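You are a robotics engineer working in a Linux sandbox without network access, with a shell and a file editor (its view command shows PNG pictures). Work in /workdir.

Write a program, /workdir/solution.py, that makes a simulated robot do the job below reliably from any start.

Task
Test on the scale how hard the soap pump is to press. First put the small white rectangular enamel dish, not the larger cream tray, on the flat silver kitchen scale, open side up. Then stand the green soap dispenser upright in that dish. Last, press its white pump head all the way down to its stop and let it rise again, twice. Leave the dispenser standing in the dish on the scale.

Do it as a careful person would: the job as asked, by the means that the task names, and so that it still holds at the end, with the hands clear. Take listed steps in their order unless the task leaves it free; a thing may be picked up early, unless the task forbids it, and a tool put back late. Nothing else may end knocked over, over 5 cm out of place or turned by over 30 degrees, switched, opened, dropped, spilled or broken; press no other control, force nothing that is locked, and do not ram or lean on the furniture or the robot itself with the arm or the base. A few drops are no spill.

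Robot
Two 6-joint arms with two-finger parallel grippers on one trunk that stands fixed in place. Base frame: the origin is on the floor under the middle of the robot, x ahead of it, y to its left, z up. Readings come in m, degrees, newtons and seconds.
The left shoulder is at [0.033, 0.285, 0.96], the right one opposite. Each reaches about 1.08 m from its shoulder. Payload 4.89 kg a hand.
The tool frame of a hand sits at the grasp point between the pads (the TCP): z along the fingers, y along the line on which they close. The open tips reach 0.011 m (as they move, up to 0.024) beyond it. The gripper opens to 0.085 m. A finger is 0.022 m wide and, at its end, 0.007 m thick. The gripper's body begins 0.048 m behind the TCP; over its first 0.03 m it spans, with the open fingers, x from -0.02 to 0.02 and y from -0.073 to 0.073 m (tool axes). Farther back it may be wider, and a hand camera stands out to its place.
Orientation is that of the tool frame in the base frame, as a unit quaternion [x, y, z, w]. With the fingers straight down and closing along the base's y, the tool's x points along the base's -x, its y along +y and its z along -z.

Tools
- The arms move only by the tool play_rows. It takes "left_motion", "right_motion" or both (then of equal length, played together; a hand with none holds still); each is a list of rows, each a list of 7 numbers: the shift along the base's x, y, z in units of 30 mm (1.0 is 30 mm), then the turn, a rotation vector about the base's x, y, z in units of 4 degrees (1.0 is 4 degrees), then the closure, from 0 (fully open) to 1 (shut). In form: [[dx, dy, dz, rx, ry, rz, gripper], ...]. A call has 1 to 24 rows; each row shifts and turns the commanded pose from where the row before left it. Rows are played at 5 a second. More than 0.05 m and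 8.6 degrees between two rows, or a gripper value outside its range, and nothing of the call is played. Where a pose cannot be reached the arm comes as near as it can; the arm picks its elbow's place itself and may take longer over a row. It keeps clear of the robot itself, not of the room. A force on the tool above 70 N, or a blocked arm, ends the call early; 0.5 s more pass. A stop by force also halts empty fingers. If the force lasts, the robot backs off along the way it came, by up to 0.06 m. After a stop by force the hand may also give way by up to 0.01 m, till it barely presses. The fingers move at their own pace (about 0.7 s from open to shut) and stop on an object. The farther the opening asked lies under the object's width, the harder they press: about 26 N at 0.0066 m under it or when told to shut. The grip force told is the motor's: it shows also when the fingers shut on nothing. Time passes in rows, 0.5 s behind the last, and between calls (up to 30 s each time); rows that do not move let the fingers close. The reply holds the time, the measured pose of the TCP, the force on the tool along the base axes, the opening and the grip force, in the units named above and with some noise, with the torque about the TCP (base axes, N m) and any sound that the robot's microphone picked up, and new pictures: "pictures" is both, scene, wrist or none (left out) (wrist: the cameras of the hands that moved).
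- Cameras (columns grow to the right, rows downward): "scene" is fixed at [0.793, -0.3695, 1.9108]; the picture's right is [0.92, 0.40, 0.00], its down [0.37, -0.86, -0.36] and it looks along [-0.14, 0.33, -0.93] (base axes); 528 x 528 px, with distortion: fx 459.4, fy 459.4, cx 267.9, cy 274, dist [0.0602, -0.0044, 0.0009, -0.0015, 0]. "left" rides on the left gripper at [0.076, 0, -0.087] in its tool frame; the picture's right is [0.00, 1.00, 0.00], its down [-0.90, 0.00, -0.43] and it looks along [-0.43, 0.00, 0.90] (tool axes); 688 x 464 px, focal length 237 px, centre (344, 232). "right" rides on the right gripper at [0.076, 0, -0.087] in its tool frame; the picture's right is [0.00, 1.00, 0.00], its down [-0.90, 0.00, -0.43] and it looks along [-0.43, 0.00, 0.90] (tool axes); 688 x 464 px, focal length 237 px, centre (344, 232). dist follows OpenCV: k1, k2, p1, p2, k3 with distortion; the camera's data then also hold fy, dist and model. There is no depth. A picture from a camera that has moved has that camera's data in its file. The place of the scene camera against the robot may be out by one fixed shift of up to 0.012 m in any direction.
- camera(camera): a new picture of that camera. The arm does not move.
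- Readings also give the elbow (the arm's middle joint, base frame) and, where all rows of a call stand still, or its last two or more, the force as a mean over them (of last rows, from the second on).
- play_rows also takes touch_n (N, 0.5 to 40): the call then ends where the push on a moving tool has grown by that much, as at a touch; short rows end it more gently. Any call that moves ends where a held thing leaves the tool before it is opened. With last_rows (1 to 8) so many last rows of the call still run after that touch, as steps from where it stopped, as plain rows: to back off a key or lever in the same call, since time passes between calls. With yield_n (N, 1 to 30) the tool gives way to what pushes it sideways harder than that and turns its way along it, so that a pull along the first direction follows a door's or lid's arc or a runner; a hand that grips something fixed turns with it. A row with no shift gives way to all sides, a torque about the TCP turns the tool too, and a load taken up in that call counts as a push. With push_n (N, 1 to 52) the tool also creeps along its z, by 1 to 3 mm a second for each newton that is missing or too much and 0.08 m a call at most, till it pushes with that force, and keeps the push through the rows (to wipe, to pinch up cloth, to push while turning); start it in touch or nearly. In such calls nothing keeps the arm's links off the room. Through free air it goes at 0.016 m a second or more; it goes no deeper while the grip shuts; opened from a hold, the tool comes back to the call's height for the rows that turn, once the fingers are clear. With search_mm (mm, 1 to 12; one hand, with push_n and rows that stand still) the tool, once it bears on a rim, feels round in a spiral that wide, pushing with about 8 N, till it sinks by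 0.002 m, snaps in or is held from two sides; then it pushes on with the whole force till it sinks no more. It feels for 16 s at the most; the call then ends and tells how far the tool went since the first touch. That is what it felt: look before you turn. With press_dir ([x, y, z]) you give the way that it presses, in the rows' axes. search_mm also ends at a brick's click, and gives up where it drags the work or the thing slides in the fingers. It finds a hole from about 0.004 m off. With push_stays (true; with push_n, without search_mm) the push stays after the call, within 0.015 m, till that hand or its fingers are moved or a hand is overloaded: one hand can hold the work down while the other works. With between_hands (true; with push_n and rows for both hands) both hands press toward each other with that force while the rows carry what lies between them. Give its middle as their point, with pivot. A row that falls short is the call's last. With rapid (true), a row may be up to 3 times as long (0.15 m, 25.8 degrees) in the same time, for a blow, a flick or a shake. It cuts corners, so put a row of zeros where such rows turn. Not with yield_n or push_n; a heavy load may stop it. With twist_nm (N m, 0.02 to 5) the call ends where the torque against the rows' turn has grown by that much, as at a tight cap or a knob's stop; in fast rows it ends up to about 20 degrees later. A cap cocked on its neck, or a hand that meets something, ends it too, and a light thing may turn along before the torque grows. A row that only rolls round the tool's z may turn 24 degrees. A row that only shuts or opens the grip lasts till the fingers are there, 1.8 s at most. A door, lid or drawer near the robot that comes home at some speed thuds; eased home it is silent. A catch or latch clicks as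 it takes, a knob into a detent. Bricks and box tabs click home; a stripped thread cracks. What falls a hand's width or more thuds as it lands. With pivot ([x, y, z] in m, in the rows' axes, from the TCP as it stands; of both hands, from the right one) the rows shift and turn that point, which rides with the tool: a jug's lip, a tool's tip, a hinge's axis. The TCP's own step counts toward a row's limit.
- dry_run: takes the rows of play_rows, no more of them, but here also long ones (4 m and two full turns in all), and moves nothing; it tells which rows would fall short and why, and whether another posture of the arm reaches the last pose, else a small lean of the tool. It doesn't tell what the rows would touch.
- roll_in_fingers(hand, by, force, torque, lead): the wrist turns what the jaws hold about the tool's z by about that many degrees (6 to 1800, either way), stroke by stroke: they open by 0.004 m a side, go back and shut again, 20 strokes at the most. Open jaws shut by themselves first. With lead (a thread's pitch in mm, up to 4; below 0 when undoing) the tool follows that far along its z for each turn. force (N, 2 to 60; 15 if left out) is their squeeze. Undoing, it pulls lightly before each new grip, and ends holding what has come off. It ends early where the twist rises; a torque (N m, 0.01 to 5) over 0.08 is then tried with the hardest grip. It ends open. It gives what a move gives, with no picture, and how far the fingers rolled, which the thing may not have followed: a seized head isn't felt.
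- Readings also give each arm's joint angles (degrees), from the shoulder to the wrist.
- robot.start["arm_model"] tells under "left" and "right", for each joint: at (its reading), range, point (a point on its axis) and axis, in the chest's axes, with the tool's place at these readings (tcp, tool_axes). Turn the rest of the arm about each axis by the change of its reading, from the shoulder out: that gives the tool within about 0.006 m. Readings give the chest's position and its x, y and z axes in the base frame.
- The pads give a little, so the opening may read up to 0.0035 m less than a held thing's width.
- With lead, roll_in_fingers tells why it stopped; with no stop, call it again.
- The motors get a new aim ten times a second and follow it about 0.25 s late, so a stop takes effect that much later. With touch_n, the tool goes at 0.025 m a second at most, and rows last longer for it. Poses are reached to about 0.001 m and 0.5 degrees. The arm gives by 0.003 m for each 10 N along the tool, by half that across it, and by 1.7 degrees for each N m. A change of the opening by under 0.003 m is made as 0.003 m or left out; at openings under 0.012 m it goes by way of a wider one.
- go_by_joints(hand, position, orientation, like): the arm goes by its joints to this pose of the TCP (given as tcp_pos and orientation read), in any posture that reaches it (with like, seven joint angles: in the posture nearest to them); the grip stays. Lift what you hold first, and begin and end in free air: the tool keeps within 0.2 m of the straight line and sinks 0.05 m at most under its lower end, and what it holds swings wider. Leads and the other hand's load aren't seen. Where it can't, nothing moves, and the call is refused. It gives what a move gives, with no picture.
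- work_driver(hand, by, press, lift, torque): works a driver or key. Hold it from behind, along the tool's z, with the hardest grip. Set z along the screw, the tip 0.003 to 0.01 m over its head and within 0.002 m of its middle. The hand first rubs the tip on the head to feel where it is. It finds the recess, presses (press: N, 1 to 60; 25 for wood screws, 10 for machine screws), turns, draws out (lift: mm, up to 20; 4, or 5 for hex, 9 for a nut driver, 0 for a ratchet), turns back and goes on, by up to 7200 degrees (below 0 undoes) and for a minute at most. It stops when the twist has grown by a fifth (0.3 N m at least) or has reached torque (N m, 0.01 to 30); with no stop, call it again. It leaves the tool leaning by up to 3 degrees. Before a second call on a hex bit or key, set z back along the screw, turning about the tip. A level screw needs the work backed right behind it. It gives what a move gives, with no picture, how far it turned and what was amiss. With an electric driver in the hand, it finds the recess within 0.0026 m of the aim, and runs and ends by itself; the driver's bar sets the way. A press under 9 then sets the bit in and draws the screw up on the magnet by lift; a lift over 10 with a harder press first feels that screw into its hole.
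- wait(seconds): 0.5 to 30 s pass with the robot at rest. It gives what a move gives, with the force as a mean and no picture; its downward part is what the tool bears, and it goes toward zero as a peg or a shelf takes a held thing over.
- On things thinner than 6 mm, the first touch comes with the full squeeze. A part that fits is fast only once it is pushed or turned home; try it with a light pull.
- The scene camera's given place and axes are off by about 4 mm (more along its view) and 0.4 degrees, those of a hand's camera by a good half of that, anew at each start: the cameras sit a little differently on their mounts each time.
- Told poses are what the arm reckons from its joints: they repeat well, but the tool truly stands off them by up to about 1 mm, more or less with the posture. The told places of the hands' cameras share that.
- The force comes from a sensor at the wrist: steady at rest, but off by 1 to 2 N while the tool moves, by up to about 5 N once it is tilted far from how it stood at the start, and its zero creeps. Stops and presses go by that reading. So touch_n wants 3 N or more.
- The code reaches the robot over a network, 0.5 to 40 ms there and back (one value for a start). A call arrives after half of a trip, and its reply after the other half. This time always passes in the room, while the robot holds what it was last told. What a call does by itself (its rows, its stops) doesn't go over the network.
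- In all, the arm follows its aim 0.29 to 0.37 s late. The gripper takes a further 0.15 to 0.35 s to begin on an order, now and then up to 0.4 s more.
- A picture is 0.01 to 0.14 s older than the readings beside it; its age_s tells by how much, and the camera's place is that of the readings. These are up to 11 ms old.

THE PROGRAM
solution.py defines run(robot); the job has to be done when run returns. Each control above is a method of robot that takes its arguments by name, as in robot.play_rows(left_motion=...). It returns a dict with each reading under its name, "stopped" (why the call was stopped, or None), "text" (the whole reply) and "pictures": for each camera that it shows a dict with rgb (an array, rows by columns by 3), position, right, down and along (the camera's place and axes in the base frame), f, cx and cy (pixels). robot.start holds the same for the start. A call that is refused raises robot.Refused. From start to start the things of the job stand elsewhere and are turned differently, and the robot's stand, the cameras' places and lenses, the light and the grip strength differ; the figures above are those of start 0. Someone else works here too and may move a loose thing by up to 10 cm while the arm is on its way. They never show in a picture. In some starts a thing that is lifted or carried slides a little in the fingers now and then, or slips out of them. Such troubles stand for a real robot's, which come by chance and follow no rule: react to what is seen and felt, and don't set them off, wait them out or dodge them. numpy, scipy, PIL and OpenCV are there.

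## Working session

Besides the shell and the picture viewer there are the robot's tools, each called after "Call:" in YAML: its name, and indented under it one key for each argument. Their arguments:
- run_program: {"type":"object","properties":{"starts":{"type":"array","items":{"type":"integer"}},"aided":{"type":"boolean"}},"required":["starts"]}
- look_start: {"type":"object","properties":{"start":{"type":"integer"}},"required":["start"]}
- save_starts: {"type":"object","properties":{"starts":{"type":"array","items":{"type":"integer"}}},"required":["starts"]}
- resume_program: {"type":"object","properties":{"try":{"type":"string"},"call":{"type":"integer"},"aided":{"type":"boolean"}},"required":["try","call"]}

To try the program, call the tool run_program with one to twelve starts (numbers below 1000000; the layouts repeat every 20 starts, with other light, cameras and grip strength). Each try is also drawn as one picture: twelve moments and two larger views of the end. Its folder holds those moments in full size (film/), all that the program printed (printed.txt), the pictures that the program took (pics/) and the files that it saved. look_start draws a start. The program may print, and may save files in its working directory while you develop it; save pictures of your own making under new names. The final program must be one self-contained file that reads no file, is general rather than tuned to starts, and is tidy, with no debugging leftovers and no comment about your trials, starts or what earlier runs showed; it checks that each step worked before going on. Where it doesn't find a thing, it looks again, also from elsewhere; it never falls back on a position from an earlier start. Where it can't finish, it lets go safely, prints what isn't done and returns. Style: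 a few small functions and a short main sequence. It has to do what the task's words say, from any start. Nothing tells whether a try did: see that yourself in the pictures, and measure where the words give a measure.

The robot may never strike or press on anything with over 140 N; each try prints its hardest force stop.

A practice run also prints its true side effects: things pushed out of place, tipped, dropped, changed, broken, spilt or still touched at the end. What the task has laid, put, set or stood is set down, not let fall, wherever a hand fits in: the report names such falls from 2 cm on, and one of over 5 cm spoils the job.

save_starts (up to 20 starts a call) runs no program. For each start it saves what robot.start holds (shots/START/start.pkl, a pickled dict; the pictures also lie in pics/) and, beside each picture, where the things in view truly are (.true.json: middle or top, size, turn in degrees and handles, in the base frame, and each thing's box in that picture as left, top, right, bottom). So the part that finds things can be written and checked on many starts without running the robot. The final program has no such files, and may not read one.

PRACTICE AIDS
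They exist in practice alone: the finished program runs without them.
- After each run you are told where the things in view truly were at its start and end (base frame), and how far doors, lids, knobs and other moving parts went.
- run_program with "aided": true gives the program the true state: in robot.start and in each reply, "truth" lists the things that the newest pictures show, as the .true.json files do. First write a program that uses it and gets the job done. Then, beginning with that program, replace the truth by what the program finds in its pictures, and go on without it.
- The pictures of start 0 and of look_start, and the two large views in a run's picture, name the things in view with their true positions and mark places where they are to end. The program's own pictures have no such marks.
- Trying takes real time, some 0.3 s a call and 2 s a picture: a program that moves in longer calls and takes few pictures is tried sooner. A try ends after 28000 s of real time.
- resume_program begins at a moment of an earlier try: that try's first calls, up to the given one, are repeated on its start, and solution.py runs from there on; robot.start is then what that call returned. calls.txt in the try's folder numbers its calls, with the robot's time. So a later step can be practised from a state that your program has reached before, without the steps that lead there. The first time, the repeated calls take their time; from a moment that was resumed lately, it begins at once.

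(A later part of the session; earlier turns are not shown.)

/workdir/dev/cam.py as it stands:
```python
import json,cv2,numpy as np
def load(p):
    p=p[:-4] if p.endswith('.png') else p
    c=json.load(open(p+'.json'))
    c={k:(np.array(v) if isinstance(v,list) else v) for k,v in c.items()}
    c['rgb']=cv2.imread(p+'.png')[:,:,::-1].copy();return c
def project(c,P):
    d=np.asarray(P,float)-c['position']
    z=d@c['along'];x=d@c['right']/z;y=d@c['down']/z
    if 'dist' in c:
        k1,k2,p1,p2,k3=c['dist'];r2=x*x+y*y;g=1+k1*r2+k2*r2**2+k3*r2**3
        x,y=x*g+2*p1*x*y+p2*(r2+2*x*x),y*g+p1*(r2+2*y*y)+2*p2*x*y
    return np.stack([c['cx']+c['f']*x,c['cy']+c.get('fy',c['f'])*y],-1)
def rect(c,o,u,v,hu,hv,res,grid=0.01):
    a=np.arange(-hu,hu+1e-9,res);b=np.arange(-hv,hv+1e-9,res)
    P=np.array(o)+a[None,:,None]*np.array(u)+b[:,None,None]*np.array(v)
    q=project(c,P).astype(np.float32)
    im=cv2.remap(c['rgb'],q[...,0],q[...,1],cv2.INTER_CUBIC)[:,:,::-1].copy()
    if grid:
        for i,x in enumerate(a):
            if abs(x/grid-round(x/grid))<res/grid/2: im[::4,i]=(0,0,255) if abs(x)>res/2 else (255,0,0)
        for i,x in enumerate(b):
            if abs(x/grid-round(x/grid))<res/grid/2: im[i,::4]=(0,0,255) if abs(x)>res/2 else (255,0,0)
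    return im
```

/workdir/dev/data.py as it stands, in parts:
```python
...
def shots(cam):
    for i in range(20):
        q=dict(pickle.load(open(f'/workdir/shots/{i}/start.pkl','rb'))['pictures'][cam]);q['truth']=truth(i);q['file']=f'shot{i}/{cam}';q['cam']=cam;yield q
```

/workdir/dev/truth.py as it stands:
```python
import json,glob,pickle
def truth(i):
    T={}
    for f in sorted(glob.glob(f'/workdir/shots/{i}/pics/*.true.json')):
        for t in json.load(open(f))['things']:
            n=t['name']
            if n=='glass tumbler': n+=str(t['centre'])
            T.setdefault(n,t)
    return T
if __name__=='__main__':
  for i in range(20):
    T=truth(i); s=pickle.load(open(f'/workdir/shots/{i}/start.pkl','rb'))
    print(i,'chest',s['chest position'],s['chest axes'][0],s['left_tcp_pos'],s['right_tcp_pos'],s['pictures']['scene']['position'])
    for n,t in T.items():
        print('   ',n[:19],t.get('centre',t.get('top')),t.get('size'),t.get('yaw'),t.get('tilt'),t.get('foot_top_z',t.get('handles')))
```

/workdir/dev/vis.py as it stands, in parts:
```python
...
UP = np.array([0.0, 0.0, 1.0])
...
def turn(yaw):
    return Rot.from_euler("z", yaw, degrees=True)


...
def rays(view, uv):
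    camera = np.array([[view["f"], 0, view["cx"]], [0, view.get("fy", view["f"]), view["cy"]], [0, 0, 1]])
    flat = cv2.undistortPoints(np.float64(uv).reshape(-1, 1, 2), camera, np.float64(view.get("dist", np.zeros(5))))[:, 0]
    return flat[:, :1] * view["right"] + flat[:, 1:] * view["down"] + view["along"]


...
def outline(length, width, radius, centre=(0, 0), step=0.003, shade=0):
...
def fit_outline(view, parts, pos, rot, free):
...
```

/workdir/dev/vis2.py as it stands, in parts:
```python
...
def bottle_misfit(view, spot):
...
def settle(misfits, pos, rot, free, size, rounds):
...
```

```bash
cd /workdir/dev; cat > t8.py <<'E'
from vis2 import *;from data import *
Q=[rec(f) for f in sorted(glob.glob('/workdir/runs/006*/rec_004_right.pkl'))]
for L,W,r in [(0.221,0.19,0.025),(0.225,0.194,0.025),(0.228,0.196,0.025),(0.228,0.196,0.03),(0.228,0.196,0.02),(0.232,0.2,0.025)]:
    E=[]
    for q in Q:
        t=np.array(q['truth']['white enamel dish']['centre'])+[-0.003,0.025,0.014]
        p,R,s=fit_outline(q,[outline(L,W,r,shade=1)],t,turn(1),[0,1,2,5]);E.append([*(p-t)*1000,s*100])
    print(L,W,r,np.round(np.mean(E,0),1))
for k in (20,21):
  for f in sorted(glob.glob(f'/workdir/runs/006*/rec_{k:03d}_left.pkl')):
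    q=rec(f);t=q['truth']['soap dispenser'];T=np.array(t['centre'])-[0,0,0.0685]
    p0=np.array(q['reply']['left_tcp_pos'])-[0,0,0.125]
    m=[bottle_misfit(q,p0+0.07*UP)]
    p,r,v=min((settle(m,p0-[0,0,d],turn(t['yaw']+a),[0,1,2],1,100) for a in(0,180) for d in (0,0.025)),key=lambda t:t[2])
    print(f[-25:],np.round((T-p0)*1000),np.round((p-p0)*1000),round(v,2))
# walls
from cam import rect
q=next(iter(shots('left')));print(q['position'])
for uv in [(519,150),(500,230)]:
    r=rays(q,uv)[0];print('wall foot',q['position']-r*q['position'][2]/r[2])
for uv in [(459,183),(430,372)]:
    r=rays(q,uv)[0];print('counter corner',q['position']-r*(q['position'][2]-0.85)/r[2])
E
python3 t8.py
```

```text
0.221 0.19 0.025 [-2.8  0.7  4.8 76.7]
0.225 0.194 0.025 [-1.1  0.7  0.6 77. ]
0.228 0.196 0.025 [ 0.2  0.3 -0.6 78.1]
0.228 0.196 0.03 [ 0.   0.1 -0.2 78.1]
0.228 0.196 0.02 [ 0.2  0.3 -0.5 73.2]
0.232 0.2 0.025 [ 1.8  0.1 -4.7 77.8]
6_start2/rec_020_left.pkl [ 0. -0.  0.] [ 1.  3. -7.] 0.07
6_start4/rec_020_left.pkl [0. 0. 0.] [ 1.  1. -4.] 0.05
6_start5/rec_020_left.pkl [ 0. -1.  0.] [  2.   1. -10.] 0.07
6_start6/rec_020_left.pkl [  3.  -2. -36.] [  6.  -7. -47.] 0.09
6_start7/rec_020_left.pkl [ 0.  1. -0.] [  2.  -2. -10.] 0.07
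6_start8/rec_020_left.pkl [-0. -0.  0.] [-1. -1. -3.] 0.04
6_start2/rec_021_left.pkl [-1. -0.  1.] [-1.  1. -3.] 0.06
6_start4/rec_021_left.pkl [0. 1. 0.] [ 2. -1. -5.] 0.08
6_start5/rec_021_left.pkl [-0. -1.  0.] [  0.  -1. -12.] 0.08
6_start6/rec_021_left.pkl [  4.   1. -36.] [  6.   1. -46.] 0.12
6_start7/rec_021_left.pkl [ 29.  31. -86.] [ 35.  33. -95.] 0.1
6_start8/rec_021_left.pkl [-1. -0.  0.] [-2. -0. -3.] 0.08
[0.3482 0.2108 1.334 ]
wall foot [0.50055067 1.1459142  0.        ]
wall foot [0.97257464 1.17614331 0.        ]
counter corner [0.46770468 0.44690981 0.85      ]
counter corner [1.06671668 0.47859419 0.85      ]
```

```bash
cd /workdir; ls; ls dev; cat dev/lib.py; cat dev/vis.py
```

```text
dev
pics
runs
shots
solution.py
start0
a.png
b.png
cam.py
data.py
kin.py
lib.py
m_left_0.png
m_left_12.png
m_left_16.png
m_left_4.png
m_left_8.png
m_right_0.png
m_right_12.png
m_right_16.png
m_right_4.png
m_right_8.png
m_scene_0.png
m_scene_12.png
m_scene_18.png
m_scene_6.png
mont.py
t1.py
t2.py
t3.py
t4.py
t5.py
t6.py
t7.py
t8.py
tile.py
truth.py
vis.py
vis2.py
import numpy as np, cv2, pickle
from scipy.spatial.transform import Rotation as Rot
UP=np.array([0,0,1.0])
def grip_rot(yaw=0,pitch=0,roll=0):
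    return Rot.from_euler('yxz',[180-pitch,roll,yaw],degrees=True)
LOG=open('log.txt','w')
def log(*a):
    print(*a,file=LOG,flush=True)
class Hand:
    def __init__(s,robot,name):
        s.robot=robot;s.name=name;s.r=robot.start;s.grip=float(np.clip(1-s.r[name+'_finger_gap']/0.085,0,1))
        if s.r[name+'_gripper_force']>5: s.grip=1.0
    pos=property(lambda s:np.array(s.r[s.name+'_tcp_pos']))
    rot=property(lambda s:Rot.from_quat(s.r[s.name+'_orientation']))
    force=property(lambda s:np.array(s.r[s.name+'_ft_force']))
    gap=property(lambda s:s.r[s.name+'_finger_gap'])
    def play(s,rows,**k):
        s.r=s.robot.play_rows(**{s.name+'_motion':[list(map(float,r)) for r in rows]},**k)
        if s.r['stopped']:log('  stopped',s.r['stopped'][:100])
        return s.r
    def go(s,p=None,R=None,speed=0.2,grip=None,**k):
        if grip is not None:s.grip=grip
        d=np.zeros(3) if p is None else np.array(p)-s.pos
        w=np.zeros(3) if R is None else (R*s.rot.inv()).as_rotvec(degrees=True)
        n=int(max(1,np.ceil(np.linalg.norm(d)/speed*5),np.ceil(np.linalg.norm(w)/8)))
        f=np.array([0.3,0.7]+[1]*max(n-2,0)+[0.7,0.3,0]);f/=f.sum()
        rows=[[*(d*a/0.03),*(w*a/4),s.grip] for a in f]
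        pics=k.pop('pictures','none')
        for i in range(0,len(rows),24):
            s.play(rows[i:i+24],pictures=pics if i+24>=len(rows) else 'none',**k)
            if s.r['stopped']:break
        return s.r
    def show(s,tag='',*names):
        r=s.r;n=s.name
        log(tag,r['time_s'],r[n+'_tcp_pos'],'F',r[n+'_ft_force'],'gap',r[n+'_finger_gap'],r[n+'_gripper_force'],*[tr(r,x) for x in names])
def thing(r,name):
    return next(t for t in r['truth'] if t['name']==name)
def tr(r,n):
    try:
        t=thing(r,n);return f"| {n[-4:]} {t.get('centre',t.get('top'))} y{t.get('yaw')} t{t.get('tilt')}"
    except (StopIteration,KeyError): return '| no '+n
class Rec:
    """records every reply with pictures"""
    def __init__(s,robot):
        s._r=robot;s.start=robot.start;s.Refused=robot.Refused;s.n=0;s.save(robot.start)
    def save(s,r):
        for c,p in (r.get('pictures') or {}).items():
            q=dict(p);q['png']=cv2.imencode('.png',q.pop('rgb'))[1];q['cam']=c
            q['reply']={k:v for k,v in r.items() if k!='pictures'}
            pickle.dump(q,open(f'rec_{s.n:03d}_{c}.pkl','wb'))
        s.n+=1
    def __getattr__(s,a):
        f=getattr(s._r,a)
        def g(*x,**k):
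            r=f(*x,**k);s.save(r);return r
        return g
import cv2
import numpy as np
from scipy.ndimage import map_coordinates
from scipy.optimize import least_squares
from scipy.spatial.transform import Rotation as Rot

UP = np.array([0.0, 0.0, 1.0])
COUNTER = 0.85
SCALE_TOP = COUNTER + 0.018
DISH_HEIGHT = 0.046
WORK_AREA = ((0.35, 1.10), (-0.65, 0.65))


def turn(yaw):
    return Rot.from_euler("z", yaw, degrees=True)


def project(view, points):
    d = points - view["position"]
    depth = np.maximum(d @ view["along"], 1e-3)
    x, y = d @ view["right"] / depth, d @ view["down"] / depth
    k1, k2, p1, p2, k3 = view.get("dist", np.zeros(5))
    r2 = np.minimum(x * x + y * y, 2.0)
    gain = 1 + r2 * (k1 + r2 * (k2 + r2 * k3))
    u = x * gain + 2 * p1 * x * y + p2 * (r2 + 2 * x * x)
    v = y * gain + 2 * p2 * x * y + p1 * (r2 + 2 * y * y)
    return np.stack([view["cx"] + view["f"] * u, view["cy"] + view.get("fy", view["f"]) * v], -1)


def rays(view, uv):
    camera = np.array([[view["f"], 0, view["cx"]], [0, view.get("fy", view["f"]), view["cy"]], [0, 0, 1]])
    flat = cv2.undistortPoints(np.float64(uv).reshape(-1, 1, 2), camera, np.float64(view.get("dist", np.zeros(5))))[:, 0]
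    return flat[:, :1] * view["right"] + flat[:, 1:] * view["down"] + view["along"]


def sample(view, image, points):
    return cv2.remap(image, project(view, points).astype(np.float32), None, cv2.INTER_LINEAR, borderMode=cv2.BORDER_REPLICATE)


def outline(length, width, radius, centre=(0, 0), step=0.003, shade=0):
    a = np.radians(np.arange(0.5, 361))
    normal = np.c_[np.cos(a), np.sin(a)]
    ring = np.sign(normal) * [length / 2 - radius, width / 2 - radius] + radius * normal
    way = np.r_[0, np.cumsum(np.linalg.norm(np.diff(ring, axis=0), axis=1))]
    at = np.arange(0, way[-1], step)
    x, y, nx, ny = (np.interp(at, way, c) for c in (*(ring + centre).T, *normal.T))
    return np.c_[x, y, 0 * x, nx, ny, 0 * x, np.full_like(x, shade)]


DISH_RIM = [outline(0.186, 0.128, 0.026, shade=1)]
SCALE_FACE = [outline(0.22, 0.17, 0.02, (-0.018, 0), 0.005),
              outline(0.024, 0.06, 0.001, (-0.104, 0), 0.002),
              outline(0.018, 0.018, 0.009, (-0.104, -0.055), 0.001, shade=-1)]


def guesses(view, parts, height, span, count=6, cell=0.003):
    model = np.vstack(parts)
    xs, ys = (np.arange(*side, cell) for side in WORK_AREA)
    grid = np.stack(np.broadcast_arrays(xs[:, None], ys[None], height), -1)
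    pixel = project(view, grid)
    inside = ((pixel > 0) & (pixel < view["rgb"].shape[1::-1])).all(2)
    plan = cv2.GaussianBlur(sample(view, cv2.GaussianBlur(np.float32(view["rgb"]), (0, 0), 0.6), grid), (0, 0), 0.6)
    g = (cv2.Sobel(plan, -1, 0, 1) + 1j * cv2.Sobel(plan, -1, 1, 0)) / 8
    field = inside * (g * g).sum(2) / ((abs(g) ** 2).sum(2) + 27)
    half = int(np.linalg.norm(model[:, :2], axis=1).max() / cell) + 1
    best, best_yaw = np.full(field.shape, -1.0), np.zeros(field.shape)
    for yaw in range(0, span, 3):
        i, j, _ = np.round(turn(yaw).apply(model[:, :3]) / cell).astype(int).T + half
        nx, ny, _ = turn(yaw).apply(model[:, 3:6]).T
        kernel = np.zeros((2 * half + 1, 2 * half + 1), np.complex64)
        np.add.at(kernel, (i, j), (nx + 1j * ny) ** 2 / len(model))
        score = sum(cv2.filter2D(part(field), -1, part(kernel), borderType=0) for part in (np.real, np.imag))
        best_yaw[score > best] = yaw
        best = np.maximum(best, score)
    best -= 0.5 * cv2.GaussianBlur(abs(field), (0, 0), 0.015 / cell)
    out = []
    for _ in range(count):
        i, j = np.unravel_index(best.argmax(), best.shape)
        out.append((grid[i, j], turn(best_yaw[i, j]), best[i, j]))
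        best[max(i - 3, 0):i + 4, max(j - 3, 0):j + 4] = -1
    return out


def edge_offsets(view, soft, model, pos, rot, reach):
    offsets = np.linspace(-reach - 0.001, reach + 0.001, int(reach / 0.000125) + 9)
    probes = pos + (model[:, None, :3] + offsets[:, None] * model[:, None, 3:6]) @ rot.as_matrix().T
    profile = sample(view, soft, probes)
    step = profile[:, :-8] - profile[:, 8:]
    shade = model[:, 6:]
    contrast = np.where(shade == 0, np.linalg.norm(step, axis=2) / 3 ** 0.5, np.maximum(shade * step.mean(2), 0))
    pick = (contrast * np.exp(-(offsets[4:-4] / reach) ** 2 / 2)).argmax(1)
    rows = np.arange(len(model))
    strength = contrast[rows, pick]
    pixel = project(view, probes[:, len(offsets) // 2])
    inside = ((pixel > 2) & (pixel < np.subtract(soft.shape[1::-1], 3))).all(1)
    return probes[rows, pick + 4], offsets[pick + 4], inside * strength ** 2 / (strength ** 2 + 3.0 ** 2)


def fit_outline(view, parts, pos, rot, free):
    model = np.vstack(parts)
    soft = cv2.GaussianBlur(np.float32(view["rgb"]), (0, 0), 0.8)

    def moved(step):
        full = np.zeros(6)
        full[free] = step
        return pos + full[:3], Rot.from_rotvec(full[3:]) * rot

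    def misfit(step):
        p, r = moved(step)
        eye, sight = r.inv().apply(view["position"] - p), r.inv().apply(edges - view["position"])
        hit = eye - sight * eye[2] / sight[:, 2:]
        return np.r_[weight * ((hit - model[:, :3]) * model[:, 3:6]).sum(1), 0.003 * step]

    for reach in (0.008, 0.005, 0.003, 0.003):
        edges, _, weight = edge_offsets(view, soft, model, pos, rot, reach)
        pos, rot = moved(least_squares(misfit, np.zeros(len(free)), loss="cauchy", f_scale=reach / 5, x_scale="jac", max_nfev=10).x)
    support = []
    for part in parts:
        _, offset, weight = edge_offsets(view, soft, part, pos, rot, 0.004)
        support.append(np.mean(weight * np.exp(-(offset / 0.002) ** 2)))
    return pos, rot, float(np.prod(support) ** (1 / len(parts)))
```

```bash
cd /workdir; cat dev/vis2.py; cat dev/data.py; cat dev/tile.py; cat solution.py | tail -120
```

```text
from vis import *
from scipy.optimize import minimize

def slab(low, high):
    """Points of a solid between two oval sections, each (z, half length, half width, x shift)."""
    a = np.radians(np.arange(0, 360, 15))
    points = []
    for z, wide, thick, shift in (low, high):
        power = 0.8 if wide != thick else 1
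        x, y = (np.sign(c) * abs(c) ** power for c in (np.cos(a), np.sin(a)))
        points.append(np.c_[shift + wide * x, thick * y, np.full(len(a), z)])
    return np.vstack(points)

GREEN, LABEL, WHITE = 2, 1, 0
BODY = (0.0395, 0.025, 0)
BOTTLE = [(GREEN, slab((0.004, 0.038, 0.024, 0), (0.030, *BODY))),
          (LABEL, slab((0.030, *BODY), (0.067, *BODY))),
          (GREEN, slab((0.067, *BODY), (0.078, *BODY))),
          (GREEN, slab((0.078, *BODY), (0.110, 0.0125, 0.0125, 0))),
          (GREEN, slab((0.110, 0.0125, 0.0125, 0), (0.120, 0.0125, 0.0125, 0))),
          (WHITE, slab((0.120, 0.0155, 0.0155, 0), (0.135, 0.0155, 0.0155, 0))),
          (WHITE, np.array([[x, s * y, z] for x, y in ((0.011, 0.0105), (-0.012, 0.0105), (-0.04, 0.005))
                            for s in (-1, 1) for z in (0.155, 0.166)]))]
BOTTLE_POINTS = np.stack([np.resize(p, (48, 3)) for _, p in BOTTLE])

def greenness(view):
    rgb = cv2.GaussianBlur(np.float32(view["rgb"]), (0, 0), 0.7)
    level = rgb.max(2)
    grey = rgb[(level > 70) & (level < 245)]
    rgb = rgb / np.median(grey / grey.mean(1, keepdims=True), axis=0)
    return (rgb[..., 1] - np.maximum(rgb[..., 0], rgb[..., 2])) / (rgb[..., 1] + 25), level

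def green_patches(view):
    green, level = greenness(view)
    count, labels, stats, centres = cv2.connectedComponentsWithStats(np.uint8(green > 0.22))
    out = []
    for k in range(1, count):
        ray = rays(view, centres[k])[0]
        depth = (COUNTER + 0.07 - view["position"][2]) / ray[2]
        spot = view["position"] + depth * ray
        area = stats[k, cv2.CC_STAT_AREA] * (depth / view["f"]) ** 2
        if depth > 0 and area > 0.0005 and all(lo < c < hi for c, (lo, hi) in zip(spot, WORK_AREA)):
            out.append((spot, area))
    return out

def bottle_misfit(view, spot):
    green, level = greenness(view)
    per_metre = view["f"] / ((spot - view["position"]) @ view["along"])
    zoom = min(2.0, 800 / per_metre)
    side = int(0.26 * per_metre * zoom)
    corner = project(view, spot) * zoom - side / 2
    warp = np.c_[zoom * np.eye(2), -corner]
    green, level = (cv2.warpAffine(np.float32(i), warp, (side, side)) for i in (green, level))
    seen = np.clip((green - 0.04) / 0.08, 0, 1)
    blank = (1 - seen) * (level > 45)
    total = np.float32(green > 0.22).sum()
    table = np.stack([seen * np.clip(green/0.22, 0, 1), 0.1 * blank, blank])
    gains = (table[1] - table[0], table[2] - table[0])
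    base = table[0].sum()
    def misfit(pos, rot):
        corners = np.int32((project(view, pos + BOTTLE_POINTS @ rot.as_matrix().T) * zoom - corner).clip(-999, 999) * 16)
        canvas = np.zeros((side, side), np.uint8)
        for (paint, _), part in zip(BOTTLE, corners):
            cv2.fillConvexPoly(canvas, cv2.convexHull(part), paint, shift=4)
        return (base + gains[0][canvas == LABEL].sum() + gains[1][canvas == GREEN].sum()) / max(total, 1)
    return misfit

def settle(misfits, pos, rot, free, size, rounds):
    unit = np.array([0.005, 0.005, 0.005, 0.1, 0.1, 0.15])
    def moved(step):
        full = np.zeros(6)
        full[free] = step * unit[free]
        r = Rot.from_rotvec(full[3:]) * rot
        return pos + full[:3] + (rot.apply(UP) - r.apply(UP)) * 0.07, r
    simplex = size * np.vstack([np.zeros(len(free)), np.eye(len(free))])
    fit = minimize(lambda s: np.mean([m(*moved(s)) for m in misfits]), simplex[0], method="Nelder-Mead",
                   options={"initial_simplex": simplex, "maxfev": rounds, "xatol": 0.04, "fatol": 0.002})
    return *moved(fit.x), fit.fun

def fit_standing(view, spot, floor):
    misfits = [bottle_misfit(view, spot)]
    foot = np.r_[spot[:2], floor]
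    tries = [settle(misfits, foot, turn(yaw), [0, 1, 5], 2, 50) for yaw in range(0, 360, 60)]
    pos, rot, _ = min(tries, key=lambda t: t[2])
    return min((settle(misfits, pos, r, [0, 1, 5], 0.7, 100) for r in (rot, turn(180) * rot)), key=lambda t: t[2])
import glob,pickle,cv2,numpy as np,json
from truth import truth
def rec(f):
    q=pickle.load(open(f,'rb'));q['rgb']=cv2.imdecode(q.pop('png'),1);q['file']=f
    q['truth']={t['name']:t for t in q['reply'].get('truth',[])};return q
def recs(pat,cam='*'):
    for f in sorted(glob.glob(f'/workdir/runs/{pat}/rec_*_{cam}.pkl')): yield rec(f)
def shots(cam):
    for i in range(20):
        q=dict(pickle.load(open(f'/workdir/shots/{i}/start.pkl','rb'))['pictures'][cam]);q['truth']=truth(i);q['file']=f'shot{i}/{cam}';q['cam']=cam;yield q
import sys,cv2,numpy as np
out,cols,sc=sys.argv[1],int(sys.argv[2]),float(sys.argv[3])
ims=[]
for f in sys.argv[4:]:
    im=cv2.imread(f); im=cv2.resize(im,None,fx=sc,fy=sc,interpolation=cv2.INTER_CUBIC if sc>1 else cv2.INTER_AREA)
    cv2.putText(im,'/'.join(f.split('/')[-3:])[-34:],(3,14),0,0.5,(0,0,255),1); ims.append(im)
h=max(i.shape[0] for i in ims);w=max(i.shape[1] for i in ims)
ims=[cv2.copyMakeBorder(i,0,h-i.shape[0],0,w-i.shape[1],0) for i in ims]
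while len(ims)%cols: ims.append(np.zeros_like(ims[0]))
cv2.imwrite(out,np.vstack([np.hstack(ims[j:j+cols]) for j in range(0,len(ims),cols)]))
import numpy as np, cv2, pickle
from scipy.spatial.transform import Rotation as Rot
UP=np.array([0,0,1.0])
def grip_rot(yaw=0,pitch=0,roll=0):
    return Rot.from_euler('yxz',[180-pitch,roll,yaw],degrees=True)
LOG=open('log.txt','w')
def log(*a):
    print(*a,file=LOG,flush=True)
class Hand:
    def __init__(s,robot,name):
        s.robot=robot;s.name=name;s.r=robot.start;s.grip=float(np.clip(1-s.r[name+'_finger_gap']/0.085,0,1))
        if s.r[name+'_gripper_force']>5: s.grip=1.0
    pos=property(lambda s:np.array(s.r[s.name+'_tcp_pos']))
    rot=property(lambda s:Rot.from_quat(s.r[s.name+'_orientation']))
    force=property(lambda s:np.array(s.r[s.name+'_ft_force']))
    gap=property(lambda s:s.r[s.name+'_finger_gap'])
    def play(s,rows,**k):
        s.r=s.robot.play_rows(**{s.name+'_motion':[list(map(float,r)) for r in rows]},**k)
        if s.r['stopped']:log('  stopped',s.r['stopped'][:100])
        return s.r
    def go(s,p=None,R=None,speed=0.2,grip=None,**k):
        if grip is not None:s.grip=grip
        d=np.zeros(3) if p is None else np.array(p)-s.pos
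        w=np.zeros(3) if R is None else (R*s.rot.inv()).as_rotvec(degrees=True)
        n=int(max(1,np.ceil(np.linalg.norm(d)/speed*5),np.ceil(np.linalg.norm(w)/8)))
        f=np.array([0.3,0.7]+[1]*max(n-2,0)+[0.7,0.3,0]);f/=f.sum()
        rows=[[*(d*a/0.03),*(w*a/4),s.grip] for a in f]
        pics=k.pop('pictures','none')
        for i in range(0,len(rows),24):
            s.play(rows[i:i+24],pictures=pics if i+24>=len(rows) else 'none',**k)
            if s.r['stopped']:break
        return s.r
    def show(s,tag='',*names):
        r=s.r;n=s.name
        log(tag,r['time_s'],r[n+'_tcp_pos'],'F',r[n+'_ft_force'],'gap',r[n+'_finger_gap'],r[n+'_gripper_force'],*[tr(r,x) for x in names])
def thing(r,name):
    return next(t for t in r['truth'] if t['name']==name)
def tr(r,n):
    try:
        t=thing(r,n);return f"| {n[-4:]} {t.get('centre',t.get('top'))} y{t.get('yaw')} t{t.get('tilt')}"
    except (StopIteration,KeyError): return '| no '+n
class Rec:
    """records every reply with pictures"""
    def __init__(s,robot):
        s._r=robot;s.start=robot.start;s.Refused=robot.Refused;s.n=0;s.save(robot.start)
    def save(s,r):
        for c,p in (r.get('pictures') or {}).items():
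            q=dict(p);q['png']=cv2.imencode('.png',q.pop('rgb'))[1];q['cam']=c
            q['reply']={k:v for k,v in r.items() if k!='pictures'}
            pickle.dump(q,open(f'rec_{s.n:03d}_{c}.pkl','wb'))
        s.n+=1
    def __getattr__(s,a):
        f=getattr(s._r,a)
        def g(*x,**k):
            r=f(*x,**k);s.save(r);return r
        return g
def run(robot):
    L=Hand(robot,'left');SO='soap dispenser'
    t=thing(robot.start,SO);b=np.array(t['centre']);y=(t['yaw']+180)%180-90
    Q=grip_rot(y,55);z=Q.apply(UP)
    g=np.array([b[0],b[1],0.976])-0.004*z
    L.go(g-0.08*z+[0,0,0.06],Q);L.go(g-0.06*z,pictures='wrist');L.show('pre',SO)
    L.go(g,speed=0.05);L.go(grip=1,pictures='wrist');L.show('shut',SO)
    p=L.pos
    def rel():
        t=thing(L.r,SO);log(L.r['time_s'],np.round(L.pos-p,3),np.round((np.array(t['centre'])-L.pos)*1000),t['tilt'],L.gap,L.r['left_gripper_force'],L.force[2])
    u=np.array([0,1,0]) if p[1]<0.3 else np.array([0.3,-0.3,0]) if p[0]<0.7 else np.array([-1,0,0])
    for q in [0.04*UP,0.085*UP]+[0.085*UP+u*k for k in (0.06,0.12,0.18,0.12,0.06,0,0.06,0.12,0.18)]:
        L.go(p+q,speed=0.1,pictures='wrist');rel()
        if L.gap<0.003:break
    LOG.close();print(open('log.txt').read())
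```

```bash
cd /workdir; cat dev/t7.py; cat dev/t3.py; cat dev/truth.py; ls runs; python3 - <<'E'
import json
d=json.load(open('/workdir/shots/0/pics/000_scene.true.json')) if False else None
import glob
print(glob.glob('/workdir/shots/0/*'),glob.glob('/workdir/shots/0/pics/*'))
E
```

```text
from vis2 import *;from data import *;import time
def test(q):
    t=q['truth'].get('soap dispenser')
    o=q['file'][-22:]
    for spot,area in green_patches(q):
        fl=t['foot_top_z'][0] if t else 0.85
        p,r,m=fit_standing(q,spot,fl)
        e=np.round((p[:2]-t['centre'][:2])*1000).astype(int) if t else p[:2].round(2)
        dy=(r.as_euler('ZYX',degrees=True)[0]-(t['yaw'] if t else 0)+180)%360-180
        o+=f' | a{area*1e4:.0f} {e} y{dy:.0f} m{m:.2f}'
    print(o,flush=True)
if __name__=='__main__':
    t0=time.time()
    for q in shots('scene'):test(q)
    print(time.time()-t0)
    for k in (16,17,24):
        for f in sorted(glob.glob(f'/workdir/runs/006*/rec_{k:03d}_left.pkl')): test(rec(f))
from vis import *;from data import *;import time,sys
np.set_printoptions(precision=1,suppress=True)
def desc(p,r,t): 
    e=r.as_euler('ZYX',degrees=True);return f'{np.round((p-t)*1000).astype(int)} y{e[0]:.0f} t{np.degrees(np.arccos(min(1,r.apply(UP)[2]))):.0f}'
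def test(q,free):
    o=q['file'][-26:]
    for name,model,span in (('white enamel dish',DISH_RIM,180),('kitchen scale pan',SCALE_FACE,360)):
        if name not in q['truth']: o+=' | -';continue
        T=q['truth'][name];t=np.array(T['top']) if 'top' in T else np.array(T['centre'])+[0,0,0.023]
        G=guesses(q,model,0.908 if span==180 else SCALE_TOP,span)
        F=[fit_outline(q,model,p,r,free) for p,r,_ in G];b=max(F,key=lambda f:f[2])
        other=max([f[2] for f in F if np.linalg.norm(f[0]-b[0])>0.02],default=0)
        o+=f' | g{G[0][2]:.2f} {desc(b[0],b[1],t)} s{b[2]:.2f} o{other:.2f}'
    print(o,flush=True)
if __name__=='__main__':
    t0=time.time()
    for q in shots('scene'): test(q,[0,1,5])
    print(time.time()-t0)
    for k in ('003','004','014'):
        for f in sorted(glob.glob(f'/workdir/runs/006*/rec_{k}_right.pkl')): test(rec(f),[0,1,2,3,4,5])
import json,glob,pickle
def truth(i):
    T={}
    for f in sorted(glob.glob(f'/workdir/shots/{i}/pics/*.true.json')):
        for t in json.load(open(f))['things']:
            n=t['name']
            if n=='glass tumbler': n+=str(t['centre'])
            T.setdefault(n,t)
    return T
if __name__=='__main__':
  for i in range(20):
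    T=truth(i); s=pickle.load(open(f'/workdir/shots/{i}/start.pkl','rb'))
    print(i,'chest',s['chest position'],s['chest axes'][0],s['left_tcp_pos'],s['right_tcp_pos'],s['pictures']['scene']['position'])
    for n,t in T.items():
        print('   ',n[:19],t.get('centre',t.get('top')),t.get('size'),t.get('yaw'),t.get('tilt'),t.get('foot_top_z',t.get('handles')))
002_start0
003_start0
004_start0
004_start1
004_start2
004_start3
005_start2
006_start2
006_start4
006_start5
006_start6
006_start7
006_start8
007_start7
008_start6
['/workdir/shots/0/start.pkl', '/workdir/shots/0/pics'] ['/workdir/shots/0/pics/000_scene.png', '/workdir/shots/0/pics/000_left.json', '/workdir/shots/0/pics/000_left.png', '/workdir/shots/0/pics/000_scene.json', '/workdir/shots/0/pics/000_scene.true.json', '/workdir/shots/0/pics/000_right.true.json', '/workdir/shots/0/pics/000_right.png', '/workdir/shots/0/pics/000_left.true.json', '/workdir/shots/0/pics/000_right.json']
```

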